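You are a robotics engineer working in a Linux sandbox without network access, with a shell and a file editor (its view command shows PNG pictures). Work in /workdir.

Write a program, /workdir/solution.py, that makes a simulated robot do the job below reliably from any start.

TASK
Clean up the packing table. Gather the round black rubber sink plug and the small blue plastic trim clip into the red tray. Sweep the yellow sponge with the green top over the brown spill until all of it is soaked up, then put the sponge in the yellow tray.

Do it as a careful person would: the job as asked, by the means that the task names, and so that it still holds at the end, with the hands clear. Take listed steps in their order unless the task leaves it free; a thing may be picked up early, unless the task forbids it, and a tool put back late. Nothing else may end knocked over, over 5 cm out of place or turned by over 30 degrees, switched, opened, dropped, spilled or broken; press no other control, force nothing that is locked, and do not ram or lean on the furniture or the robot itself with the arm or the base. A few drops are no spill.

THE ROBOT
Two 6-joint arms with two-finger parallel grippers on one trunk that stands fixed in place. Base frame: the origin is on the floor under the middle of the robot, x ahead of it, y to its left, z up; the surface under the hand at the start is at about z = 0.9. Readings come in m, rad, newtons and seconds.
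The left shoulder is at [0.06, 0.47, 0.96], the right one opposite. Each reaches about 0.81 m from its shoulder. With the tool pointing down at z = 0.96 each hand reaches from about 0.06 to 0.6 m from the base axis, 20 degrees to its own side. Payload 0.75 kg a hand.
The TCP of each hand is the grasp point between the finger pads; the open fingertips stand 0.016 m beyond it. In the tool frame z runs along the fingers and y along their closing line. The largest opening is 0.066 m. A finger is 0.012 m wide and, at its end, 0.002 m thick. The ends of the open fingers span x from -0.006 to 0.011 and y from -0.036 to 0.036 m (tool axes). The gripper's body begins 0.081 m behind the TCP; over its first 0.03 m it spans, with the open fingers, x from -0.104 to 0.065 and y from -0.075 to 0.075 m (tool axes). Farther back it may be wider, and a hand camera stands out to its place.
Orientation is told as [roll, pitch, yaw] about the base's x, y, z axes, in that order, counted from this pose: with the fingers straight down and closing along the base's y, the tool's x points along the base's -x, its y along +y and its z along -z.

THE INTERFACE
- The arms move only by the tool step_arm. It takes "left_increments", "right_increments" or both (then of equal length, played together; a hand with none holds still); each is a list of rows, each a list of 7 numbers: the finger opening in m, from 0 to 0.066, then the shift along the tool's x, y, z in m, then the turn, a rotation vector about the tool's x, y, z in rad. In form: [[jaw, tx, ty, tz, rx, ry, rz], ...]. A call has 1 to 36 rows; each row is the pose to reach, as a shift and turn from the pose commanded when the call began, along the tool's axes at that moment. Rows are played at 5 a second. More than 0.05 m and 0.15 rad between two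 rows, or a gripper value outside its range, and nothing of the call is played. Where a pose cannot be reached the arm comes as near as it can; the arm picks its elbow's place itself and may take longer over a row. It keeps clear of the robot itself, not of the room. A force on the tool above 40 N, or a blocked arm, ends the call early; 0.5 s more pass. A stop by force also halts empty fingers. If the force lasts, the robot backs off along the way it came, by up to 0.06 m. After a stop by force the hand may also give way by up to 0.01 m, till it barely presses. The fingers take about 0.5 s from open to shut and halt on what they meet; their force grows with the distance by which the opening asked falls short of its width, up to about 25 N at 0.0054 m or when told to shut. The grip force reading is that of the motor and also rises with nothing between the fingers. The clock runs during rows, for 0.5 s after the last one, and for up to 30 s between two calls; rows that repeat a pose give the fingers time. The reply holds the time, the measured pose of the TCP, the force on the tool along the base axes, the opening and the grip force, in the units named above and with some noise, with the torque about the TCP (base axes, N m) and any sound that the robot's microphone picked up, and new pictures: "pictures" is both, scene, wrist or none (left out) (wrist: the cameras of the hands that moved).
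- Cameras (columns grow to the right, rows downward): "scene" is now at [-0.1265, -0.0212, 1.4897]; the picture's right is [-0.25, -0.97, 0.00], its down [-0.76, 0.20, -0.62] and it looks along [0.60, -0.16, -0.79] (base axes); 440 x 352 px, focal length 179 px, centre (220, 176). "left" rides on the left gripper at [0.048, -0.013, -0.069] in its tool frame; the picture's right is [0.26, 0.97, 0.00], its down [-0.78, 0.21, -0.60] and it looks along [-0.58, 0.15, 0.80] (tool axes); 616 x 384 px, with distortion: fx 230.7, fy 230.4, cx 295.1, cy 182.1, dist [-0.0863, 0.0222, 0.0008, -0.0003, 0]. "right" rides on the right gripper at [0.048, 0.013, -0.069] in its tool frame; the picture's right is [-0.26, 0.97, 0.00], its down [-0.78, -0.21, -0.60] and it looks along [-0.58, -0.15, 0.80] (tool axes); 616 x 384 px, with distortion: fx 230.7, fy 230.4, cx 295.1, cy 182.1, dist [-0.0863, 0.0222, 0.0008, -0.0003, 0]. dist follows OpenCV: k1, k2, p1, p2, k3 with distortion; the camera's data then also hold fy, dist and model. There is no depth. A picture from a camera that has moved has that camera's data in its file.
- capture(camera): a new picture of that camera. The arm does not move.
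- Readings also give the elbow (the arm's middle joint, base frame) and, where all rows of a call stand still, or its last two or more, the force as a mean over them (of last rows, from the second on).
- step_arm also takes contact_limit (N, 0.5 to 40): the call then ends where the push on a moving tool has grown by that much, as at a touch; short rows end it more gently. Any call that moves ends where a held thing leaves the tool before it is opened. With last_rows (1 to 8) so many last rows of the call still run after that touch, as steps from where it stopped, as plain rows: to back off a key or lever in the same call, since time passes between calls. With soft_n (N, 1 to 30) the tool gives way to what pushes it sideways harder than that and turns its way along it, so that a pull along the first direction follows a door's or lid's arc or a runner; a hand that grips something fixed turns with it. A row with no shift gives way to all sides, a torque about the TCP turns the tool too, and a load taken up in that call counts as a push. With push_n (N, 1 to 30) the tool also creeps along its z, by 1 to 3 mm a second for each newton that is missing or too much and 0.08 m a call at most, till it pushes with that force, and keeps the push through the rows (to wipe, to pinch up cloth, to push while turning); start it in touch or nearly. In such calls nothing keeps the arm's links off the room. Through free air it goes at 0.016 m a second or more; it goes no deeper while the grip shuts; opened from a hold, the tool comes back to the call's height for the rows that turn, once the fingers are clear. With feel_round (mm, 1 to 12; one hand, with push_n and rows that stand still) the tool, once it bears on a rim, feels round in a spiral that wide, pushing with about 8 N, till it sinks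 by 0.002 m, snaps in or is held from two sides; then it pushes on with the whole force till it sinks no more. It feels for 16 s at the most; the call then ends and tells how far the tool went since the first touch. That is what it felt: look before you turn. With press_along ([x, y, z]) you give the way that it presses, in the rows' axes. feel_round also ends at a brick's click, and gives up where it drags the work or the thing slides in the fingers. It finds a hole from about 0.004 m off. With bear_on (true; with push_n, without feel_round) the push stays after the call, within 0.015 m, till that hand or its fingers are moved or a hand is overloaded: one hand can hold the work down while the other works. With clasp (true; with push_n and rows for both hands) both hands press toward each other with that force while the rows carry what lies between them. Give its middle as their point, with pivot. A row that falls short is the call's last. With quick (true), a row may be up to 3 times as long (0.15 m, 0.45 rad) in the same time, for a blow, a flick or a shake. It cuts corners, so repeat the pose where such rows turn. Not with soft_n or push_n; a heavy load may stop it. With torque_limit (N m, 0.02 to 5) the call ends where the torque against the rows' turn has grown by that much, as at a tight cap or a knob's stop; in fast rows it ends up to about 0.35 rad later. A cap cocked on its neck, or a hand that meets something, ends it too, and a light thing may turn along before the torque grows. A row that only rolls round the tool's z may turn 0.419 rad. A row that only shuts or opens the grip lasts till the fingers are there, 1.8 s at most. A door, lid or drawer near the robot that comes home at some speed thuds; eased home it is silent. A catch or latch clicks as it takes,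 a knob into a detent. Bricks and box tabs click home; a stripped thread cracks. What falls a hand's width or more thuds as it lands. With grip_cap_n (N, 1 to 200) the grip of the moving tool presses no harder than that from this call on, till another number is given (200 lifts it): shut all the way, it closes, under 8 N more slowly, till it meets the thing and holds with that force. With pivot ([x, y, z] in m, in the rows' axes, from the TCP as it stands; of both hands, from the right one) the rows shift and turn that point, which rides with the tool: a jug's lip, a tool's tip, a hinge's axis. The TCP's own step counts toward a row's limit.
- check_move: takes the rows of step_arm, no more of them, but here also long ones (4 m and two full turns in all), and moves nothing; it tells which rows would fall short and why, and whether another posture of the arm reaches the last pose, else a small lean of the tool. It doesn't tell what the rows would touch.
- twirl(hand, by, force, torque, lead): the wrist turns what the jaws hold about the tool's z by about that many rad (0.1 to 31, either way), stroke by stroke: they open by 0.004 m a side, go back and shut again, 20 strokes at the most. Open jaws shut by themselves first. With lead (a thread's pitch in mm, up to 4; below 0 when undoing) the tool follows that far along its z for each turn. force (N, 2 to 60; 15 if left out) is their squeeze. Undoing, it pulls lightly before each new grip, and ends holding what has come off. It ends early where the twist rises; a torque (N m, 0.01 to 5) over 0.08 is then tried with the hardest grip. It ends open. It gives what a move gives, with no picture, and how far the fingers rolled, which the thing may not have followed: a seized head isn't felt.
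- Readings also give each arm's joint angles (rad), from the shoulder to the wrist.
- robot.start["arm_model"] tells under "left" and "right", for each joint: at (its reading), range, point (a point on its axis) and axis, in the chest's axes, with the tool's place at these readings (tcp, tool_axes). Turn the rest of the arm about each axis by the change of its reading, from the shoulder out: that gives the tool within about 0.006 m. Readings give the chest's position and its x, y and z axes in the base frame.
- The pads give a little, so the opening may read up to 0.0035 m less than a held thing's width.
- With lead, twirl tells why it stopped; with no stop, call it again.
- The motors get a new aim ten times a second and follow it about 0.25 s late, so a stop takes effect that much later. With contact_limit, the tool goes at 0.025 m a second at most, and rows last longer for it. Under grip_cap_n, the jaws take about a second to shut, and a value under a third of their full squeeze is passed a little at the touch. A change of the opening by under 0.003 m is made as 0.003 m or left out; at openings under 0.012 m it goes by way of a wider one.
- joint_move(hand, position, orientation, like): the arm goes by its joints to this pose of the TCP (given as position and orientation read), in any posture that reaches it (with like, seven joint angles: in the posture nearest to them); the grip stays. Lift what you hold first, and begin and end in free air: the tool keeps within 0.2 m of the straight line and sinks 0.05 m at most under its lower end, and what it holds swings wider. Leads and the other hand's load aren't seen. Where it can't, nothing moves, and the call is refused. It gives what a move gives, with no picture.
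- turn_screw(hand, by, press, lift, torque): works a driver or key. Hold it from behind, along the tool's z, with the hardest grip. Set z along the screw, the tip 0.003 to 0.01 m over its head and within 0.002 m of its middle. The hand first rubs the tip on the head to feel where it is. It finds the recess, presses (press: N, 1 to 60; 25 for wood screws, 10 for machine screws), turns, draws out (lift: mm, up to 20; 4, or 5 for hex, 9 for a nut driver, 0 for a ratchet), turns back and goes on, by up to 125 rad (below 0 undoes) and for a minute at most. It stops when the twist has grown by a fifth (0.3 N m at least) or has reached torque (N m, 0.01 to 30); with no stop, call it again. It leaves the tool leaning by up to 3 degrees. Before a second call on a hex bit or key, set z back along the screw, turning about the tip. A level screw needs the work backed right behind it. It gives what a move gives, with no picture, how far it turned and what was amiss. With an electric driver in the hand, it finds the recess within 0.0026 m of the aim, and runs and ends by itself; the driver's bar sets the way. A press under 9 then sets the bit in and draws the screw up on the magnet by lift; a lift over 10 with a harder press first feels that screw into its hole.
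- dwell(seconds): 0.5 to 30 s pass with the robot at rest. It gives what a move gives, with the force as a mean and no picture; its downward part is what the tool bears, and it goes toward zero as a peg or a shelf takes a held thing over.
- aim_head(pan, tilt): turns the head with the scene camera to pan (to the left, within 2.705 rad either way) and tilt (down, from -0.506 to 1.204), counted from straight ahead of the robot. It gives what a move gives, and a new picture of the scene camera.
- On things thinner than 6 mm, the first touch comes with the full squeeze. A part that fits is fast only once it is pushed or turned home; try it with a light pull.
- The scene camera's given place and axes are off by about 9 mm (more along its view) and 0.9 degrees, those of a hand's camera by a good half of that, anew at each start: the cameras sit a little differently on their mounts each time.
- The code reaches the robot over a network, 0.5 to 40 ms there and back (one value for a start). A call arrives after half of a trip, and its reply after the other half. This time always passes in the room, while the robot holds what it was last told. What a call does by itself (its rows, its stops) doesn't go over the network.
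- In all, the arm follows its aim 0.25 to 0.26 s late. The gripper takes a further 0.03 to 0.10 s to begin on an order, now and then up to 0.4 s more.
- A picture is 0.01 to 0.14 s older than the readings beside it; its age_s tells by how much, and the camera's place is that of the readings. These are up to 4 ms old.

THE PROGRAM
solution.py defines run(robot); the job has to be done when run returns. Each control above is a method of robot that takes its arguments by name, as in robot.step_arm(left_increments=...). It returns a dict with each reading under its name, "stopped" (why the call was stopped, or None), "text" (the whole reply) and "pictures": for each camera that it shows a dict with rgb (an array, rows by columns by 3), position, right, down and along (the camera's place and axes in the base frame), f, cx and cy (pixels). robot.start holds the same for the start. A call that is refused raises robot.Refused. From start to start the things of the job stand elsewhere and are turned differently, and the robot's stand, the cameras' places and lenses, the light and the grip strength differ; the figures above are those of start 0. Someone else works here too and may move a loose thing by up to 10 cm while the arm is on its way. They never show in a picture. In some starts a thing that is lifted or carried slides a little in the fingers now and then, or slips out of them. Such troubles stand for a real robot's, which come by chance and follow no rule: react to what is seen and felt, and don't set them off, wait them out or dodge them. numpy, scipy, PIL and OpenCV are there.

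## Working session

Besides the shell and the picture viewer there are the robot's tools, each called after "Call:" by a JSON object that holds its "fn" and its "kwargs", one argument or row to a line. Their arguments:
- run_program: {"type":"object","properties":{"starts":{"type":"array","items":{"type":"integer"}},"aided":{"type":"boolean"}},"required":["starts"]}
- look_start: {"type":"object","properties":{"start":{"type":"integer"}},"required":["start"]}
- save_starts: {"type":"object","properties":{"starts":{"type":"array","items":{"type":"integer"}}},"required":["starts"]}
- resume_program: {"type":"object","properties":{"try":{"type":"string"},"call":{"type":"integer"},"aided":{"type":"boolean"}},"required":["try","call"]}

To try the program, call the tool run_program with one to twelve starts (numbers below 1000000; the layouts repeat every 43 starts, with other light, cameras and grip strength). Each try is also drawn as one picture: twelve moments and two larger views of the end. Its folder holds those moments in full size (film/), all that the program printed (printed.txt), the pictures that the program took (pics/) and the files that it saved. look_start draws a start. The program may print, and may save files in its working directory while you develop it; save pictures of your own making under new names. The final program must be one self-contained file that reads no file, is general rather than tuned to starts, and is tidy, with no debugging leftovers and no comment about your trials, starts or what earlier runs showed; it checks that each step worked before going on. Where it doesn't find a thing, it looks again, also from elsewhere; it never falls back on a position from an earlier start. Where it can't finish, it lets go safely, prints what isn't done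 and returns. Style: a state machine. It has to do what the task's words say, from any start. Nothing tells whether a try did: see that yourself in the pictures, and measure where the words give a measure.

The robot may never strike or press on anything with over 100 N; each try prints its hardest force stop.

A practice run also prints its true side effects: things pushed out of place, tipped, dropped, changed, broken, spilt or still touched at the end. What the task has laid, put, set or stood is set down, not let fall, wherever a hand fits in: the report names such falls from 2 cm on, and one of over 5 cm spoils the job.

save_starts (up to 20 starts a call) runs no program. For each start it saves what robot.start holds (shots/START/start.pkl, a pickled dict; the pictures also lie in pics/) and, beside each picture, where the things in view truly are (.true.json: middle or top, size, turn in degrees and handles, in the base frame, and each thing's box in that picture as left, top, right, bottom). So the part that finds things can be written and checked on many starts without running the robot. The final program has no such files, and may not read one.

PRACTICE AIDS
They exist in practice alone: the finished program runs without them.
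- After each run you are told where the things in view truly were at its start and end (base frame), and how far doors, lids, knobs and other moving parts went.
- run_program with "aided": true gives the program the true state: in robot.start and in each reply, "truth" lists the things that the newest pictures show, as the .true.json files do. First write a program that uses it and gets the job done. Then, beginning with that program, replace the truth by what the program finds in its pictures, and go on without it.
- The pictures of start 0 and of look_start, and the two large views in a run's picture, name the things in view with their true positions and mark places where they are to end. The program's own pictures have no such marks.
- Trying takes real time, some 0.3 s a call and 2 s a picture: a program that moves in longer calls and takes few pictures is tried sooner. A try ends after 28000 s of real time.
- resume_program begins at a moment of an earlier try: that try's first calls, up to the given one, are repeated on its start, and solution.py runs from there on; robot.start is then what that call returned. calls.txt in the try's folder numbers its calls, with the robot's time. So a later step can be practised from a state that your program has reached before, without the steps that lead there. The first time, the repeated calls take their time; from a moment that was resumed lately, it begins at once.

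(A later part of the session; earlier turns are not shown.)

Call:
{"fn": "run_program", "kwargs": {
  "starts": [40,341,340,342,343,332,333,334,335,336,337,338],
  "aided": true
}}

```text
start 40: the program ran to its end; ended at 248 s after 143 calls; force stops 0; side effects: none; picture: runs/064_start40/film.png
truly, at the start (base frame, m): parts tray middle [0.367, 0.086, 0.92], turned 12.0 degrees; sink plug middle [0.58, 0.087, 0.91], turned -142.0 degrees; sponge middle [0.294, -0.191, 0.916]; parts tray middle [0.583, -0.155, 0.915], turned 3.0 degrees; brake pad box middle [0.38, -0.4, 0.937], turned -86.0 degrees
truly, at the end (base frame, m): trim clip middle [0.361, 0.11, 0.913], turned 99.0 degrees; parts tray middle [0.373, 0.088, 0.92], turned 11.0 degrees; sink plug middle [0.387, 0.075, 0.914], turned -140.0 degrees; sponge middle [0.585, -0.154, 0.92]; parts tray middle [0.583, -0.155, 0.915], turned 3.0 degrees; fuel filter box middle [0.38, -0.58, 0.97], turned -98.0 degrees; brake pad box middle [0.38, -0.4, 0.937], turned -86.0 degrees; parts tray middle [0.37, -0.8, 0.93], turned -90.0 degrees
truly, parts that move: top packing table drawer slides from 0 (shut) to 336 (open) mm: 0 at the start, 0 to 0 on the way, 0 at the end; scanner clear key slides from 0 (shut) to 4 (open) mm: -0 at the start, -0 to -0 on the way, -0 at the end; second packing table drawer slides from 0 (shut) to 336 (open) mm: 0 at the start, 0 to 0 on the way, 0 at the end
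The job is done.

start 341: the program ran to its end; ended at 245 s after 139 calls; force stops 0; side effects: none; picture: runs/064_start341/film.png
truly, at the start (base frame, m): trim clip middle [0.379, 0.293, 0.909], turned 176.0 degrees; parts tray middle [0.367, 0.086, 0.92], turned 12.0 degrees; sink plug middle [0.58, 0.087, 0.91], turned -142.0 degrees; sponge middle [0.294, -0.191, 0.916]; parts tray middle [0.583, -0.155, 0.915], turned 3.0 degrees; brake pad box middle [0.38, -0.4, 0.937], turned -86.0 degrees
truly, at the end (base frame, m): trim clip middle [0.361, 0.09, 0.913], turned 99.0 degrees; parts tray middle [0.367, 0.081, 0.92], turned 16.0 degrees; sink plug middle [0.395, 0.064, 0.914], turned -136.0 degrees; sponge middle [0.582, -0.154, 0.92]; parts tray middle [0.583, -0.155, 0.915], turned 3.0 degrees; fuel filter box middle [0.38, -0.58, 0.97], turned -98.0 degrees; brake pad box middle [0.38, -0.4, 0.937], turned -86.0 degrees; parts tray middle [0.37, -0.8, 0.93], turned -90.0 degrees
truly, parts that move: top packing table drawer slides from 0 (shut) to 336 (open) mm: 0 at the start, 0 to 0 on the way, 0 at the end; scanner clear key slides from 0 (shut) to 4 (open) mm: -0 at the start, -0 to -0 on the way, -0 at the end; second packing table drawer slides from 0 (shut) to 336 (open) mm: 0 at the start, 0 to 0 on the way, 0 at the end
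The job is done.

start 340: the program ran to its end; ended at 284 s after 161 calls; force stops 0; side effects: none; picture: runs/064_start340/film.png
truly, at the start (base frame, m): trim clip middle [0.362, 0.194, 0.909], turned 67.0 degrees; parts tray middle [0.362, 0.021, 0.92], turned 159.0 degrees; sink plug middle [0.613, 0.011, 0.91], turned 56.0 degrees; sponge middle [0.431, -0.292, 0.916]; parts tray middle [0.623, -0.203, 0.915], turned -75.0 degrees; brake pad box middle [0.38, -0.45, 0.937], turned -86.0 degrees
truly, at the end (base frame, m): trim clip middle [0.342, 0.037, 0.913], turned 163.0 degrees; parts tray middle [0.364, 0.021, 0.92], turned 159.0 degrees; sink plug middle [0.372, 0.009, 0.914], turned 32.0 degrees; sponge middle [0.625, -0.207, 0.92]; parts tray middle [0.623, -0.203, 0.915], turned -75.0 degrees; brake pad box middle [0.38, -0.45, 0.937], turned -86.0 degrees; fuel filter box middle [0.38, -0.63, 0.97], turned -98.0 degrees
truly, parts that move: top packing table drawer slides from 0 (shut) to 336 (open) mm: 0 at the start, 0 to 0 on the way, 0 at the end; scanner clear key slides from 0 (shut) to 4 (open) mm: -0 at the start, -0 to -0 on the way, -0 at the end; second packing table drawer slides from 0 (shut) to 336 (open) mm: 0 at the start, 0 to 0 on the way, 0 at the end
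The job is done.

start 342: the program ran to its end; ended at 285 s after 171 calls; force stops 0; side effects: none; picture: runs/064_start342/film.png
truly, at the start (base frame, m): trim clip middle [0.479, 0.26, 0.909], turned 141.0 degrees; parts tray middle [0.497, -0.013, 0.92], turned -171.0 degrees; sink plug middle [0.598, 0.211, 0.91], turned -150.0 degrees; sponge middle [0.317, -0.284, 0.916]; parts tray middle [0.513, -0.251, 0.915], turned 22.0 degrees; brake pad box middle [0.38, -0.45, 0.937], turned -86.0 degrees
truly, at the end (base frame, m): trim clip middle [0.485, -0.006, 0.913], turned 109.0 degrees; parts tray middle [0.494, -0.014, 0.92], turned -172.0 degrees; sink plug middle [0.522, -0.036, 0.914], turned -162.0 degrees; sponge middle [0.511, -0.252, 0.92]; parts tray middle [0.513, -0.251, 0.915], turned 22.0 degrees; brake pad box middle [0.38, -0.45, 0.937], turned -86.0 degrees; fuel filter box middle [0.38, -0.63, 0.97], turned -98.0 degrees
truly, parts that move: top packing table drawer slides from 0 (shut) to 336 (open) mm: 0 at the start, 0 to 0 on the way, 0 at the end; scanner clear key slides from 0 (shut) to 4 (open) mm: -0 at the start, -0 to -0 on the way, -0 at the end; second packing table drawer slides from 0 (shut) to 336 (open) mm: 0 at the start, 0 to 0 on the way, 0 at the end
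The job is done.

start 343: the program ran to its end; ended at 253 s after 139 calls; force stops 0; side effects: none; picture: runs/064_start343/film.png
truly, at the start (base frame, m): trim clip middle [0.288, 0.197, 0.909], turned 97.0 degrees; parts tray middle [0.462, 0.088, 0.92], turned -62.0 degrees; sink plug middle [0.523, 0.228, 0.91], turned 94.0 degrees; sponge middle [0.349, -0.249, 0.916]; parts tray middle [0.594, -0.166, 0.915], turned -162.0 degrees; brake pad box middle [0.38, -0.45, 0.937], turned -86.0 degrees
truly, at the end (base frame, m): trim clip middle [0.444, 0.098, 0.913], turned 114.0 degrees; parts tray middle [0.46, 0.083, 0.92], turned -63.0 degrees; sink plug middle [0.486, 0.075, 0.914], turned 106.0 degrees; sponge middle [0.596, -0.169, 0.92]; parts tray middle [0.594, -0.166, 0.915], turned -162.0 degrees; brake pad box middle [0.38, -0.45, 0.937], turned -86.0 degrees; fuel filter box middle [0.38, -0.63, 0.97], turned -98.0 degrees
truly, parts that move: top packing table drawer slides from 0 (shut) to 336 (open) mm: 0 at the start, 0 to 0 on the way, 0 at the end; second packing table drawer slides from 0 (shut) to 336 (open) mm: 0 at the start, 0 to 0 on the way, 0 at the end
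The job is done.

start 332: the program ran to its end; ended at 292 s after 171 calls; force stops 0; side effects: none; picture: runs/064_start332/film.png
truly, at the start (base frame, m): parts tray middle [0.547, 0.018, 0.92], turned 15.0 degrees; sink plug middle [0.53, 0.232, 0.91], turned 170.0 degrees; sponge middle [0.496, -0.258, 0.916]; parts tray middle [0.654, -0.143, 0.915], turned -27.0 degrees; brake pad box middle [0.43, -0.4, 0.937], turned -86.0 degrees
truly, at the end (base frame, m): trim clip middle [0.541, 0.023, 0.913], turned 129.0 degrees; parts tray middle [0.548, 0.02, 0.92], turned 16.0 degrees; sink plug middle [0.583, 0.0, 0.914], turned 162.0 degrees; sponge middle [0.656, -0.145, 0.92]; parts tray middle [0.654, -0.143, 0.915], turned -27.0 degrees; fuel filter box middle [0.43, -0.58, 0.97], turned -98.0 degrees; brake pad box middle [0.43, -0.4, 0.937], turned -86.0 degrees; parts tray middle [0.42, -0.8, 0.93], turned -90.0 degrees
truly, parts that move: top packing table drawer slides from 0 (shut) to 336 (open) mm: 0 at the start, 0 to 0 on the way, 0 at the end; scanner clear key slides from 0 (shut) to 4 (open) mm: -0 at the start, -0 to -0 on the way, -0 at the end; second packing table drawer slides from 0 (shut) to 336 (open) mm: 0 at the start, 0 to 0 on the way, 0 at the end
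SET_DOWN_PART: the red tray is not where it was
SET_DOWN_PART: the red tray is not where it was
The job is done.

start 333: the program ran to its end; ended at 290 s after 166 calls; force stops 0; side effects: none; picture: runs/064_start333/film.png
truly, at the start (base frame, m): trim clip middle [0.357, 0.131, 0.909], turned -132.0 degrees; parts tray middle [0.488, -0.023, 0.92], turned -179.0 degrees; sink plug middle [0.584, 0.175, 0.91], turned 58.0 degrees; sponge middle [0.358, -0.223, 0.916]; parts tray middle [0.66, -0.186, 0.915], turned 0.0 degrees; brake pad box middle [0.38, -0.45, 0.937], turned -86.0 degrees
truly, at the end (base frame, m): trim clip middle [0.5, -0.022, 0.912], turned 45.0 degrees; parts tray middle [0.498, -0.024, 0.92], turned 178.0 degrees; sink plug middle [0.522, -0.047, 0.914], turned 55.0 degrees; sponge middle [0.662, -0.186, 0.92]; parts tray middle [0.66, -0.186, 0.915], turned 0.0 degrees; brake pad box middle [0.38, -0.45, 0.937], turned -86.0 degrees; fuel filter box middle [0.38, -0.63, 0.97], turned -98.0 degrees
truly, parts that move: top packing table drawer slides from 0 (shut) to 336 (open) mm: 0 at the start, 0 to 0 on the way, 0 at the end; scanner clear key slides from 0 (shut) to 4 (open) mm: -0 at the start, -0 to -0 on the way, -0 at the end; second packing table drawer slides from 0 (shut) to 336 (open) mm: 0 at the start, 0 to 0 on the way, 0 at the end
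SET_DOWN_PART: the trim clip slipped out of the fingers
The job is done.

start 334: the program ran to its end; ended at 293 s after 162 calls; force stops 0; side effects: none; picture: runs/064_start334/film.png
truly, at the start (base frame, m): trim clip middle [0.299, 0.245, 0.909], turned 65.0 degrees; parts tray middle [0.412, 0.266, 0.92], turned -97.0 degrees; sink plug middle [0.672, 0.252, 0.91], turned -129.0 degrees; sponge middle [0.381, -0.195, 0.916]; parts tray middle [0.58, -0.118, 0.917], turned -96.0 degrees; brake pad box middle [0.38, -0.35, 0.937], turned -86.0 degrees
truly, at the end (base frame, m): trim clip middle [0.394, 0.267, 0.913], turned 152.0 degrees; parts tray middle [0.412, 0.264, 0.92], turned -95.0 degrees; sink plug middle [0.43, 0.239, 0.914], turned -159.0 degrees; sponge middle [0.582, -0.11, 0.922]; parts tray middle [0.58, -0.118, 0.917], turned -96.0 degrees; fuel filter box middle [0.38, -0.53, 0.97], turned -98.0 degrees; brake pad box middle [0.38, -0.35, 0.937], turned -86.0 degrees; parts tray middle [0.37, -0.75, 0.93], turned -90.0 degrees
truly, parts that move: top packing table drawer slides from 0 (shut) to 336 (open) mm: 0 at the start, 0 to 0 on the way, 0 at the end; scanner clear key slides from 0 (shut) to 4 (open) mm: -0 at the start, -0 to -0 on the way, -0 at the end; second packing table drawer slides from 0 (shut) to 336 (open) mm: 0 at the start, 0 to 0 on the way, 0 at the end
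The job is done.

start 335: the program ran to its end; ended at 250 s after 140 calls; force stops 0; side effects: none; picture: runs/064_start335/film.png
truly, at the start (base frame, m): trim clip middle [0.36, 0.277, 0.909], turned -107.0 degrees; parts tray middle [0.349, 0.093, 0.92], turned 67.0 degrees; sink plug middle [0.584, 0.188, 0.91], turned -32.0 degrees; sponge middle [0.293, -0.179, 0.916]; parts tray middle [0.519, -0.181, 0.915], turned -93.0 degrees; brake pad box middle [0.38, -0.4, 0.937], turned -86.0 degrees
truly, at the end (base frame, m): parts tray middle [0.355, 0.096, 0.92], turned 66.0 degrees; sink plug middle [0.361, 0.076, 0.914], turned -72.0 degrees; sponge middle [0.52, -0.182, 0.92]; parts tray middle [0.519, -0.181, 0.915], turned -93.0 degrees; fuel filter box middle [0.38, -0.58, 0.97], turned -98.0 degrees; brake pad box middle [0.38, -0.4, 0.937], turned -86.0 degrees; parts tray middle [0.37, -0.8, 0.93], turned -90.0 degrees
truly, parts that move: top packing table drawer slides from 0 (shut) to 336 (open) mm: 0 at the start, 0 to 0 on the way, 0 at the end; scanner clear key slides from 0 (shut) to 4 (open) mm: -0 at the start, -0 to -0 on the way, -0 at the end; second packing table drawer slides from 0 (shut) to 336 (open) mm: 0 at the start, 0 to 0 on the way, 0 at the end
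The job is done.

start 336: the program ran to its end; ended at 239 s after 140 calls; force stops 0; side effects: none; picture: runs/064_start336/film.png
truly, at the start (base frame, m): trim clip middle [0.447, 0.26, 0.909], turned -55.0 degrees; parts tray middle [0.47, 0.025, 0.92], turned -100.0 degrees; sink plug middle [0.528, 0.168, 0.91], turned 153.0 degrees; sponge middle [0.337, -0.236, 0.916]; parts tray middle [0.587, -0.204, 0.915], turned 81.0 degrees; brake pad box middle [0.43, -0.45, 0.937], turned -86.0 degrees
truly, at the end (base frame, m): trim clip middle [0.463, 0.029, 0.913], turned -15.0 degrees; parts tray middle [0.475, 0.021, 0.92], turned -100.0 degrees; sink plug middle [0.493, -0.002, 0.914], turned 134.0 degrees; sponge middle [0.586, -0.201, 0.92]; parts tray middle [0.587, -0.204, 0.915], turned 81.0 degrees; brake pad box middle [0.43, -0.45, 0.937], turned -86.0 degrees; fuel filter box middle [0.43, -0.63, 0.97], turned -98.0 degrees
truly, parts that move: top packing table drawer slides from 0 (shut) to 336 (open) mm: 0 at the start, 0 to 0 on the way, 0 at the end; second packing table drawer slides from 0 (shut) to 336 (open) mm: 0 at the start, 0 to 0 on the way, 0 at the end
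The job is done.

start 337: the program ran to its end; ended at 269 s after 155 calls; force stops 0; side effects: none; picture: runs/064_start337/film.png
truly, at the start (base frame, m): parts tray middle [0.399, 0.143, 0.92], turned 71.0 degrees; sink plug middle [0.702, 0.27, 0.91], turned 37.0 degrees; sponge middle [0.496, -0.196, 0.916]; parts tray middle [0.571, -0.054, 0.915], turned 166.0 degrees; brake pad box middle [0.43, -0.35, 0.937], turned -86.0 degrees
truly, at the end (base frame, m): trim clip middle [0.378, 0.149, 0.913], turned 165.0 degrees; parts tray middle [0.399, 0.145, 0.92], turned 73.0 degrees; sink plug middle [0.404, 0.115, 0.914], turned -4.0 degrees; sponge middle [0.564, -0.056, 0.92]; parts tray middle [0.571, -0.054, 0.915], turned 166.0 degrees; fuel filter box middle [0.43, -0.53, 0.97], turned -98.0 degrees; brake pad box middle [0.43, -0.35, 0.937], turned -86.0 degrees; parts tray middle [0.42, -0.75, 0.93], turned -90.0 degrees
truly, parts that move: top packing table drawer slides from 0 (shut) to 336 (open) mm: 0 at the start, 0 to 0 on the way, 0 at the end; scanner clear key slides from 0 (shut) to 4 (open) mm: -0 at the start, -0 to -0 on the way, -0 at the end; second packing table drawer slides from 0 (shut) to 336 (open) mm: 0 at the start, 0 to 0 on the way, 0 at the end
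The job is done.

start 338: the program ran to its end; ended at 280 s after 158 calls; force stops 0; side effects: none; picture: runs/064_start338/film.png
truly, at the start (base frame, m): trim clip middle [0.266, 0.105, 0.909], turned 52.0 degrees; parts tray middle [0.413, 0.03, 0.92], turned 97.0 degrees; sink plug middle [0.448, 0.176, 0.91], turned 90.0 degrees; sponge middle [0.378, -0.299, 0.916]; parts tray middle [0.566, -0.132, 0.915], turned 82.0 degrees; brake pad box middle [0.38, -0.45, 0.937], turned -86.0 degrees
truly, at the end (base frame, m): trim clip middle [0.408, 0.053, 0.913], turned 101.0 degrees; parts tray middle [0.416, 0.037, 0.92], turned 97.0 degrees; sink plug middle [0.434, 0.018, 0.914], turned 83.0 degrees; sponge middle [0.568, -0.133, 0.92]; parts tray middle [0.566, -0.132, 0.915], turned 81.0 degrees; brake pad box middle [0.38, -0.45, 0.937], turned -86.0 degrees; fuel filter box middle [0.38, -0.63, 0.97], turned -98.0 degrees
truly, parts that move: top packing table drawer slides from 0 (shut) to 336 (open) mm: 0 at the start, 0 to 0 on the way, 0 at the end; scanner clear key slides from 0 (shut) to 4 (open) mm: -0 at the start, -0 to -0 on the way, -0 at the end; second packing table drawer slides from 0 (shut) to 336 (open) mm: 0 at the start, 0 to 0 on the way, 0 at the end
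The job is done.
```

```bash
cd /workdir; ls; wc -l src/*.py; ls runs 2>/dev/null | tail -20; cat tr.sh; cat build.py
```

```text
build.py
dev
geo.py
mont.py
pics
runs
shots
solution.py
src
start0
tmp
tr.sh
  174 src/a_geometry.py
  313 src/b_seeing.py
  273 src/c_arm.py
  228 src/d_planning.py
  555 src/e_job.py
 1543 total
063_start35
063_start36
063_start37
063_start38
063_start39
063_start40
063_start41
063_start42
064_start332
064_start333
064_start334
064_start335
064_start336
064_start337
064_start338
064_start340
064_start341
064_start342
064_start343
064_start40
#!/bin/bash
# usage: tr.sh run from to   (brief trace without moves when 4th arg given)
f=/workdir/runs/$1/trace.txt
if [ -n "$4" ]; then awk -v a="$2" -v b="$3" '$0~a{f=1} f&&$0~b{exit} f{print}' $f | grep -v '^  #' | cut -c1-170
else awk -v a="$2" -v b="$3" '$0~a{f=1} f&&$0~b{exit} f{print}' $f | sed 's/ pic *//' | cut -c1-170; fi
import sys,glob,re
src=''.join(open(f).read() for f in sorted(glob.glob('/workdir/src/[a-z]_*.py')))
if 'final' in sys.argv:
    src=''.join(l for l in src.splitlines(True) if not l.strip().startswith('dbg('))
else:
    for f in sys.argv[1:]: src+=open(f).read()
    src+=open('/workdir/dev/proxy.py').read()
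compile(src,'solution.py','exec')
open('/workdir/solution.py','w').write(src); print(len(src.splitlines()),'lines')
```

```bash
cd /workdir; cat src/e_job.py
```

```text
# ---------------------------------------------------------------- the job

class State(Enum):
    SURVEY = auto()
    FIND_PART = auto()
    PICK_PART = auto()
    SHIFT_PART = auto()
    SET_DOWN_PART = auto()
    FIND_TRAY = auto()
    MAP_SPILL = auto()
    FIND_SPONGE = auto()
    LEVEL_SPONGE = auto()
    FREE_SPONGE = auto()
    PICK_SPONGE = auto()
    WIPE = auto()
    CHECK_SPILL = auto()
    STOW_SPONGE = auto()
    SEAT_SPONGE = auto()
    LEAVE_SPONGE = auto()
    UNHOOK_SPONGE = auto()
    WITHDRAW = auto()
    DONE = auto()


PARKED = {"left": (0.22, 0.47, 1.12, -0.5, 0, 0), "right": (0.22, -0.47, 1.14, 0.5, 0, 0)}  # Out of the head's view.
LOOKOUTS = {"left": ((0.30, 0.12), (0.27, 0.29), (0.44, 0.30), (0.43, 0.10), (0.22, 0.10), (0.32, -0.03)),
            "right": ((0.30, -0.25), (0.43, -0.22), (0.30, -0.08), (0.22, -0.22), (0.42, -0.06))}
WATCH = np.array([0.33, 0.27, 1.10, -1.0, 0, 0])  # From here the left hand's camera overlooks the right hand's work.
MIDDLE = (0.43, -0.05)  # Of the area that both arms reach.
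EASY_REACH = {PLUG: 0.74, CLIP: 0.68, RED_TRAY: 0.71}  # From the shoulder.
SIGHT = 0.86  # How far from the shoulder a hand's camera gets a close look.
ATTEMPTS = 12  # Visits to one state before a goal is given up.


class Job:
    """The state machine. Each state is a method that checks its own outcome and gives the next state."""

    def __init__(self, robot):
        self.robot, self.faults = robot, (Setback, robot.Refused, ValueError, IndexError, cv2.error)
        self.left, self.right = Hand(robot, "left"), Hand(robot, "right")
        self.goals = [PLUG, CLIP, "spill", SPONGE]
        self.visits, self.undone = Counter(), []
        self.front = None  # Things stood as near as this x, so the table reaches so far.
        self.grip, self.ahead = None, 0.0  # The pose in which the load was gripped, and its offset from the fingertips.
        self.picker = self.carrier = self.left  # The hands that pick a part up and that put it into the tray.
        self.endwise, self.in_tray = False, None  # How the part is held, and where in the red tray the other one lies.
        self.tray_found, self.tray_offset = False, None  # The yellow tray, as the right hand sees it less the left.
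        self.spill = self.witness = self.spill_outline = self.spill_offset = None
        self.lie = self.slide = self.stowed = self.resting = None

    def run(self):
        state = State.SURVEY
        while state is not State.DONE:
            dbg('STATE', state.name)
            self.visits[state] += 1
            try:
                state = getattr(self, state.name.lower())() if self.visits[state] <= ATTEMPTS else self.give_up()
            except self.faults as setback:
                print(f"{state.name}: {setback}")
                dbg('SETBACK', setback)
                if self.stowed is None:
                    self.make_safe(let_go=False)
                state = self.resume()
        print("Not done: " + ", ".join(self.undone) if self.undone else "The job is done.")

    def resume(self):
        """The state from which the present goal is pursued, by what the hands hold."""
        if not self.goals:
            return State.WITHDRAW
        if self.goals[0] in (PLUG, CLIP):
            if not self.picker.load:
                return State.FIND_PART
            return State.SET_DOWN_PART if self.picker is self.carrier else State.SHIFT_PART
        if not self.tray_found:
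            return State.FIND_TRAY
        if self.goals[0] == "spill" and self.spill is None:
            return State.MAP_SPILL
        if self.stowed is not None:
            return State.LEAVE_SPONGE
        if not self.right.load:
            return State.FIND_SPONGE
        return State.WIPE if self.goals[0] == "spill" else State.STOW_SPONGE

    def next_goal(self):
        self.goals.pop(0)
        self.visits.clear()
        return self.resume()

    def give_up(self):
        if not self.goals:
            self.undone.append("withdrawing the hands")
            return State.DONE
        goal = self.goals[0]
        self.undone.append("wiping up the spill" if goal == "spill" else f"putting away the {goal.name}")
        self.stowed = None
        self.make_safe(let_go=goal != "spill")
        return self.next_goal()

    def make_safe(self, let_go):
        """Lifts the hands off the table. What they hold is kept, or set down where they are."""
        for hand in (self.left, self.right):
            try:
                if hand.holding() and let_go:
                    hand.lower(np.r_[hand.pose[:Z], self.grip[Z], hand.pose[YAW:]])
                if hand.load and (let_go or not hand.holding()):
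                    self.note(hand.load, hand.tips * [1, 1, 0])
                    hand.release(hand.width + 0.007)
                if hand is self.right and not hand.load and hand.jaw == SPONGE_SQUEEZE:
                    hand.release()
                height = self.grip[Z] + 0.05 if hand.load else TABLE + 0.1
                if hand.pose[Z] < height:
                    hand.rise_by(height - hand.pose[Z])
                if not hand.load and hand.jaw < OPEN:
                    hand.move(jaw=OPEN, rest=2)
            except self.faults as setback:
                print(f"While making the {hand.side} hand safe: {setback}")

    # ---- finding things

    def other(self, hand):
        return self.right if hand is self.left else self.left

    def note(self, thing, place):
        self.left.places[thing] = self.right.places[thing] = place

    def strain(self, hand, *things):
        """How far the things lie beyond a hand's easy reach."""
        known = [thing for thing in things if thing in hand.places]
        return max((distance(hand.places[thing], hand.shoulder) - EASY_REACH[thing] for thing in known), default=-1.0)

    def hand_for(self, *things):
        """The left hand, unless the things lie far out for it and the right one reaches them better."""
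        left, right = (self.strain(hand, *things) for hand in (self.left, self.right))
        return self.left if left < max(right, 0.0) else self.right

    def park(self, hand):
        goal = hand.within_reach(np.array(PARKED[hand.side]))
        if distance(hand.aim, goal) > 0.01 and not hand.load:
            hand.travel(goal, height=0.18, look=hand.calibrations < CALIBRATIONS)
            if hand.calibrations < CALIBRATIONS:
                hand.look()

    def head_view(self):
        self.park(self.left)
        self.park(self.right)
        return View(self.robot.aim_head(pan=0.0, tilt=0.8)["pictures"]["scene"])

    def likely(self, view, thing):
        """The places at which a picture seems to show a thing, short of the tall stock beyond the carton."""
        limit = self.right.places[CARTON][Y] if CARTON in self.right.places else -math.inf
        return [blob.place for blob in candidates(view, thing) if blob.match > 0.4 and blob.place[Y] > limit]

    def hints(self, hand, thing):
        """Where a thing may be: where it was last seen, where the head or the lookouts show it, behind the red tray."""
        if thing in hand.places:
            yield hand.places[thing]
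        if thing is not CLIP:
            yield from self.likely(self.head_view(), thing)[:2]
        for spot in LOOKOUTS[hand.side]:
            hand.travel(np.r_[spot, TABLE + 0.2, 0, 0, 0], look=True)
            yield from self.likely(hand.look(), thing)[:2]
        if thing in (PLUG, CLIP):
            tray = hand.places[RED_TRAY]
            yield from (tray + [*(0.1 * heading(tray[2] + side * math.pi / 2)), 0] for side in range(4))

    def locate(self, hand, thing):
        """Brings the hand's camera over a thing and measures its place. Gives None for an upset sponge."""
        small = thing in (PLUG, CLIP)
        back = 0.13 if small and hand is self.left else 0.17  # The right hand stays higher than the stock.
        for hint in self.hints(hand, thing):
            for _ in range(3):
                try:
                    hand.travel(hand.above(hint, back), look=True)
                except Setback:
                    break
                if thing is SPONGE:
                    self.lie = sponge_lie(hand.look(), hint) or rough_lie(hand.look(), hint)
                    if self.lie is not None and distance(self.lie.top, hint) > 0.03:
                        hint = self.lie.top * [1, 1, 0]
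                        continue
                    if self.lie is not None and not self.lie.level(0.16):
                        return None
                place = hand.see(thing, hint, FINE if small else COARSE)
                if place is None:
                    break
                if distance(place, hint) < 0.04:
                    return place
                hint = place
        raise Setback(f"the {thing.name} is nowhere to be seen")

    def search(self, thing):
        """Locates a thing with the hand on whose side it was last seen, or else with the other. Gives that hand."""
        hand = self.hand_for(thing)
        self.park(self.other(hand))
        try:
            place = self.locate(hand, thing)
        except Setback:
            self.park(hand)
            hand = self.other(hand)
            place = self.locate(hand, thing)
        self.note(thing, place)
        return hand

    def survey(self):
        """The head gives each thing's rough place. The carton is told by the red end that it turns to the head."""
        view, taken = self.head_view(), []
        for thing in (RED_TRAY, CARTON_END, YELLOW_TRAY, SPONGE, PLUG):
            places = [place for place in self.likely(view, thing) if all(distance(place, at) > 0.04 for at in taken)]
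            if not places:
                continue
            place = places[0]
            taken.append(place)
            if thing is CARTON_END:
                away = heading(place[2]) * np.sign(heading(place[2]) @ (place[:2] - view.position[:2]))
                thing, place = CARTON, place + [*(CARTON.size[X] * away), 0]
            self.note(thing, place)
        dbg('    head', {thing.name: place for thing, place in self.left.places.items()})
        self.front = min((place[X] for place in self.left.places.values()), default=MIDDLE[X])
        return self.resume()

    # ---- gathering the plug and the clip

    def find_part(self):
        """A part that shows through the red tray's opening, and does not cover the rim, is in the tray."""
        part, looker = self.goals[0], self.search(RED_TRAY)
        tray, view = looker.places[RED_TRAY], looker.look()
        for blob in candidates(view, part):
            outline = view.on_table(blob.contour, RED_TRAY.size[Z])
            beyond = np.abs(in_frame(outline, tray)).max() - RED_TRAY.size[X] + WALL
            dbg('    in tray?', part.name, blob.place, round(blob.match, 2), 'beyond %.4f' % beyond)
            if blob.match > 0.3 and beyond < 0.005:
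                self.in_tray = blob.place[:2] - tray[:2]
                return self.next_goal()
        finder = self.search(part)
        self.picker = self.carrier = self.hand_for(part, RED_TRAY)
        if self.strain(self.picker, part, RED_TRAY) > 0:
            self.picker, self.carrier = self.hand_for(part), self.hand_for(RED_TRAY)
        dbg('    hands', looker.side, finder.side, self.picker.side, self.carrier.side)
        if self.right in (looker, finder, self.picker):  # The hand that picks goes by its own measures.
            self.park(self.other(self.picker))
            for thing in (YELLOW_TRAY, RED_TRAY):
                if thing in self.picker.places and distance(self.picker.places[thing], self.picker.shoulder) < SIGHT:
                    self.locate(self.picker, thing)
            self.locate(self.picker, part)
        return State.PICK_PART

    def pick_part(self):
        """A part that is held by its ends, or by a hand too far from the tray, is only shifted and taken anew."""
        hand, part = self.picker, self.goals[0]
        opening, least, most, gentle = (OPEN, 0.036, 0.054, 10) if part is PLUG else (0.042, 0.004, 0.027, 4)
        place = hand.places[part]
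        goal = plan_pick(hand, hand.shapes[part], place, opening, hand.obstacles)
        hand.travel(drawn_back(goal, 0.08), look=True)
        place = hand.confirm(part, within=0.025)
        goal = plan_pick(hand, hand.shapes[part], place, opening, hand.obstacles)
        hand.move(drawn_back(goal, 0.08), drawn_back(goal, 0.04), look=True)
        goal[:2] += hand.confirm(part)[:2] - place[:2]
        self.ahead = (hand.places[part] - drawn_back(goal, -TIP)[:3])[:2] @ heading(goal[YAW])
        hand.move(jaw=opening)
        if hand.lower(goal) > 0.012:
            raise Setback(f"the fingers met something above the {part.name}")
        hand.move(jaw=0.0, rest=3, grip_cap_n=15)
        if not least < hand.width < most:
            hand.release(opening)
            raise Setback(f"the fingers missed the {part.name}")
        hand.load, self.grip = part, hand.pose
        hand.rise_by(0.005, grip_cap_n=gentle)
        self.endwise = hand.shapes[part].period and abs(wrap(goal[YAW] - place[2], math.pi)) > math.pi / 4
        return State.SHIFT_PART if self.endwise and self.visits[State.SHIFT_PART] < 3 else self.resume()

    def shift_part(self):
        """Moves the part to where it can be taken well. Held by its ends, it stays close over the table."""
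        hand, part = self.picker, self.goals[0]
        goal = self.grip + plan_shift(hand, self.grip, hand.obstacles, self.front, self.carrier.shoulder)
        if self.endwise:
            hand.creep(drawn_back(self.grip, -TIP)[Z] + 0.006)
            hand.nudge(shifted(goal, up=0.008), stride=0.01)
        else:
            hand.travel(shifted(goal, up=0.03 + SAG), height=0.05 + SAG)
        hand.lower(goal, beyond=0.0)
        self.note(part, hand.tips * [1, 1, 0])
        hand.release(min(hand.width + 0.015, OPEN))
        hand.rise_by(0.05 + SAG)
        hand.move(jaw=OPEN, grip_cap_n=200)
        return State.FIND_PART

    def set_down_part(self):
        hand, part = self.carrier, self.goals[0]
        height = self.grip[Z] - TABLE + RED_TRAY.size[Z] + 0.02 + SAG
        tray = hand.places[RED_TRAY] if self.visits[State.SET_DOWN_PART] < 3 else self.locate(hand, RED_TRAY)
        opening = min(hand.width + 0.007, OPEN)
        lookout = shifted(hand.above(tray, 0.065), ahead=-0.035)
        hand.travel(np.r_[lookout[:Z], TABLE + height, lookout[YAW:]], height=height, look=True)
        tray = hand.confirm(RED_TRAY, within=0.03)
        neighbour = None if self.in_tray is None else tray[:2] + self.in_tray
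        goal = plan_set_down(hand, part, self.grip, self.ahead, opening, tray, hand.obstacles, neighbour)
        hand.travel(shifted(goal, up=0.05 + SAG), height=height)
        hand.nudge(shifted(goal, up=0.05))
        if hand.lower(goal) > 0.018:
            raise Setback(f"the {part.name} met something above the tray's floor")
        hand.release(opening)
        hand.rise_by(0.05 + SAG)
        hand.move(jaw=OPEN)
        self.left.places.pop(part)
        self.right.places.pop(part)
        return State.FIND_PART

    # ---- wiping up the spill

    def find_tray(self):
        """Both hands measure the yellow tray, so that the left can later look for the right."""
        left, right = self.left, self.right
        left.travel(WATCH)
        tray = self.locate(right, YELLOW_TRAY)
        right.travel(shifted(right.above(tray, 0.08), ahead=-0.015), height=0.06, look=True)
        tray = right.confirm(YELLOW_TRAY, within=0.03)
        watched = left.see(YELLOW_TRAY, tray, COARSE)
        self.tray_found, self.tray_offset = True, None if watched is None else tray - watched
        return self.resume()

    def view_of(self, centre, eye):
        """A picture of the table round a centre, by a hand or, with None, by the head."""
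        if eye is None:
            return self.head_view()
        eye.travel(eye.above(centre, 0.15), look=True)
        eye.see(RED_TRAY, self.left.places.get(RED_TRAY))
        return eye.look()

    def map_spill(self):
        """The right hand needs the spill's outline for wiping, and another camera for checking the wipe."""
        attempt = self.visits[State.MAP_SPILL] - 1
        centre, radius, outlines = MIDDLE + min(attempt, 1) * 0.07 * heading(2.4 * attempt), 0.28, {}
        for eye in (None, self.left, self.right):
            if eye and distance(centre, eye.shoulder) > SIGHT:
                continue
            outline = find_spill(self.view_of(centre, eye), centre, radius, self.right.places)
            if outline is not None:
                dbg('    spill', eye and eye.side, outline.mean(0), np.ptp(outline, axis=0), len(outline))
                outlines[eye], centre, radius = outline, outline.mean(0), 0.12
            if eye is self.left:
                eye.travel(WATCH)
        if len(outlines) < (2 if attempt < 2 else 1):
            raise Setback("the spill is not clearly to be seen")
        self.spill = list(outlines.values())[-1]
        self.witness = self.left if self.left in outlines else None
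        self.spill_outline = outlines.get(self.witness, self.spill)
        self.spill_offset = centre - self.spill_outline.mean(0)
        if self.witness and RED_TRAY in self.left.places:
            self.right.places[RED_TRAY] = self.left.places[RED_TRAY] + [*self.spill_offset, 0]
        return State.FIND_SPONGE

    def find_sponge(self):
        hand = self.right
        place = self.locate(hand, SPONGE)
        if place is None:
            return State.LEVEL_SPONGE
        if self.goals[0] is SPONGE:
            fit = measure(hand.look(), YELLOW_TRAY, FINE, hand.places[YELLOW_TRAY])
            if YELLOW_TRAY.holds(fit.place if fit else hand.places[YELLOW_TRAY], place):
                dbg('    sponge top in tray', in_frame(place, fit.place if fit else hand.places[YELLOW_TRAY]), bool(fit))
                return self.next_goal()
        if CARTON in hand.places:
            hand.places[CARTON] = refine_carton(hand.look(), hand.places[CARTON])
        wanted_lean = np.clip(hand.above(hand.places[YELLOW_TRAY], 0.01)[LEAN], 0.2, 0.45)
        *self.slide, room = plan_slide(hand, place, wanted_lean, hand.obstacles)
        return State.PICK_SPONGE if room > 0.004 else State.FREE_SPONGE

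    def level_sponge(self):
        """Lays the sponge flat with a light push: over if it stands, and off the rim if it rests on one."""
        hand, tray, lie = self.right, self.right.places[YELLOW_TRAY], self.lie
        bottom = lie.top - SPONGE.size[Z] * lie.normal
        if lie.normal[Z] < 0.1:
            way, height = -lie.normal[:2], 0.05
        elif lie.normal[Z] < math.cos(0.16):
            way, height = lie.normal[:2], 0.041
        else:
            way, height = tray[:2] - bottom[:2], 0.041
        hand.brush(plan_brush(hand, bottom, way, height, hand.obstacles), jaw=PUSHING)
        hand.places[SPONGE] = np.r_[bottom[:2], 0]
        return State.FIND_SPONGE

    def free_sponge(self):
        """Pushes the sponge away from what stands too near it for the open fingers."""
        hand = self.right
        place = hand.places[SPONGE]
        start, step = plan_push(hand, place, hand.obstacles, self.front)
        hand.travel(pointing(place, 0, start[YAW], start[LEAN], back=0.12), look=True)
        start[:2] += hand.confirm(SPONGE, within=0.02)[:2] - place[:2]
        hand.travel(shifted(start, up=0.075), height=0.1, jaw=PUSHING)
        if hand.lower(start, beyond=0.0) > 0.012:
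            raise Setback("the fingers met something beside the sponge")
        hand.move(shifted(hand.pose, up=0.002) + step, stride=0.01)
        hand.move(hand.aim - 0.012 * step / np.linalg.norm(step))
        hand.rise_by(0.08)
        hand.move(jaw=OPEN)
        hand.places[SPONGE] = hand.places[SPONGE] + [*step[:2], 0]
        return State.FIND_SPONGE

    def pick_sponge(self):
        hand, (yaw, first_lean, last_lean) = self.right, self.slide
        hand.travel(shifted(beside_sponge(hand.places[SPONGE], yaw, first_lean, -0.09), up=0.018), look=True)
        hand.nudge(beside_sponge(hand.confirm(SPONGE, within=0.02), yaw, first_lean, -0.08))
        try:
            place = self.slide_on(yaw, first_lean)
            hand.nudge(shifted(beside_sponge(place, yaw, last_lean, -0.008), up=0.002), stride=0.01)
            hand.settle(beside_sponge(place, yaw, last_lean, -0.005))
            hand.move(jaw=SPONGE_SQUEEZE, rest=3)
            hand.move(rest=2, look=True)
            self.ahead = hand.sponge_ahead(hand.pose)
            if hand.squeeze < 2.0 or abs(self.ahead) > 0.025:
                raise Setback("the fingers have no good hold of the sponge")
        except Setback:
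            hand.release()
            hand.move(shifted(beside_sponge(hand.places[SPONGE], yaw, first_lean, -0.08), up=0.005), stride=0.01)
            raise
        hand.load, self.grip = SPONGE, hand.pose
        hand.places.pop(SPONGE)
        hand.rise_by(0.03)
        return self.resume()

    def slide_on(self, yaw, lean):
        """The sponge is as wide as the fingers open, so they slide on over its end, steered by a picture a step."""
        hand = self.right
        place = first = hand.places[SPONGE]
        along = goal = -0.07
        for _ in range(20):
            hand.nudge(beside_sponge(place, yaw, lean, goal), look=True)
            place = hand.confirm(SPONGE, within=0.02)
            skew = wrap(place[2] - hand.pose[YAW], math.pi)
            along, aside = in_frame(hand.tips, np.r_[place[:2], hand.pose[YAW] + skew])
            dbg('    slide %.1f %.1f %.1f' % (along * 1000, aside * 1000, math.degrees(skew)))
            if along > -0.016 or distance(place, first) > 0.03:
                break
            goal = along + (0.007 if abs(aside) < 0.0015 and abs(skew) < 0.035 else 0.003)
        if along < -0.025:
            raise Setback("the fingers did not get round the sponge")
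        return place

    def wipe(self):
        """Sweeps to and fro with a light pressure, and each time a little closer to what stands beside the spill."""
        hand = self.right
        margin = 0.005 - 0.004 * (self.visits[State.WIPE] - 1)
        strokes = plan_wipe(hand, self.spill, self.grip, self.ahead, hand.obstacles, margin)
        hand.travel(shifted(strokes[0][0], up=0.025), height=SPONGE_CARRY)
        hand.nudge(shifted(strokes[0][0], up=0.008))
        press = 0.005
        for start, end in strokes:
            hand.move(shifted(start, up=-press))
            for goal in (end, start):
                hand.move(shifted(goal, up=-press), stride=0.008)
                press = float(np.clip(press + 0.5 * (hand.pose[Z] - self.grip[Z] + 0.004), -0.003, 0.011))
        hand.rise_by(0.04)
        return State.CHECK_SPILL

    def check_spill(self):
        """The spill counts as soaked up when the camera that mapped it sees nothing brown there any more."""
        left, right = self.left, self.right
        centre = self.spill_outline.mean(0)
        right.travel(plan_aside(right, centre, self.grip, right.obstacles), height=SPONGE_CARRY, look=True)
        self.ahead = right.sponge_ahead(self.grip)
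        remains = remains_of(self.view_of(centre, self.witness), self.spill_outline, right.places)
        dbg('    remains', len(remains), remains.mean(0) if len(remains) else '')
        left.travel(WATCH)
        if not len(remains):
            return self.next_goal()
        self.spill = remains + self.spill_offset
        return State.WIPE

    # ---- putting the sponge away

    def tray_has_moved(self):
        """The left hand looks at the yellow tray and passes its new place on to the right."""
        watched = self.left.see(YELLOW_TRAY, None)
        if watched is None or self.tray_offset is None:
            return False
        moved = distance(watched + self.tray_offset, self.right.places[YELLOW_TRAY]) > 0.009
        dbg('    watched', (watched + self.tray_offset - self.right.places[YELLOW_TRAY]) * 1000)
        if moved:
            self.right.places[YELLOW_TRAY] = watched + self.tray_offset
        return moved

    def stow_sponge(self):
        hand = self.right
        self.left.travel(WATCH, look=True)
        self.tray_has_moved()
        touching, _ = plan_stow(hand, self.grip, self.ahead, hand.places[YELLOW_TRAY])
        hand.travel(shifted(touching, up=0.035 + SAG), height=SPONGE_CARRY + 0.01, look=True)
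        self.ahead = hand.sponge_ahead(self.grip)
        self.left.move(look=True)
        if self.tray_has_moved():
            raise Setback("the yellow tray is not where it was")
        tray = hand.places[YELLOW_TRAY]
        touching, flat = plan_stow(hand, self.grip, self.ahead, tray)
        hand.nudge(shifted(touching, up=0.04))
        hand.lower(touching, beyond=0.0)
        hand.settle(flat)
        hand.release()
        self.stowed, hand.places[SPONGE] = flat, np.r_[tray[:2], flat[YAW]]
        self.resting = Lie(np.r_[tray[:2], TABLE + WALL + SPONGE.size[Z]], UP)
        return State.SEAT_SPONGE

    def seat_sponge(self):
        """Where an end of the sponge has come down on the rim, the fingers take it again and move it over."""
        hand = self.right
        self.resting = sponge_lie(hand.look(), hand.places[SPONGE]) or self.resting
        slope = self.resting.normal[:2] @ heading(self.stowed[YAW])
        if abs(slope) < 0.17 or self.visits[State.SEAT_SPONGE] > 3:
            return State.LEAVE_SPONGE
        self.stowed = shifted(self.stowed, ahead=math.copysign(0.008, slope))
        hand.move(jaw=SPONGE_SQUEEZE, rest=3)
        hand.creep(hand.tips[Z] + 0.006)
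        hand.nudge(shifted(self.stowed, up=0.008), stride=0.005)
        hand.lower(self.stowed, beyond=0.0)
        hand.settle(self.stowed)
        hand.release()
        return State.SEAT_SPONGE

    def leave_sponge(self):
        """A fingertip can catch in the sponge's side, so the hand creeps up and sees that the sponge stays behind."""
        hand = self.right
        if hand.jaw < OPEN:
            hand.release()
        resting = sponge_lie(hand.look(), hand.places[SPONGE]) or self.resting
        for above in (0.009, 0.022):
            hand.creep(self.resting.top[Z] + above)
            self.lie = sponge_lie(hand.look(), hand.places[SPONGE])
            if self.lie is not None and self.lie.lifted_from(resting) and self.lie.lifted_from(self.resting):
                return State.UNHOOK_SPONGE
        self.stowed = None
        hand.rise_by(0.04)
        return State.FIND_SPONGE

    def unhook_sponge(self):
        """The free finger goes over the sponge and holds it down by its top while the caught one draws out."""
        hand = self.right
        caught = -np.sign(self.lie.normal[:2] @ heading(hand.pose[YAW] + math.pi / 2))
        hand.shift_jaw(SPONGE_SQUEEZE, still=caught)
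        if hand.squeeze > 1.5:
            hand.lower(self.stowed, beyond=0.0)
            hand.release()
        else:
            hand.creep(self.resting.top[Z] - 0.003)
            hand.shift_jaw(OPEN, still=-caught)
        return State.LEAVE_SPONGE

    def withdraw(self):
        self.park(self.right)
        self.park(self.left)
        return State.DONE


def run(robot):
    Job(robot).run()
```

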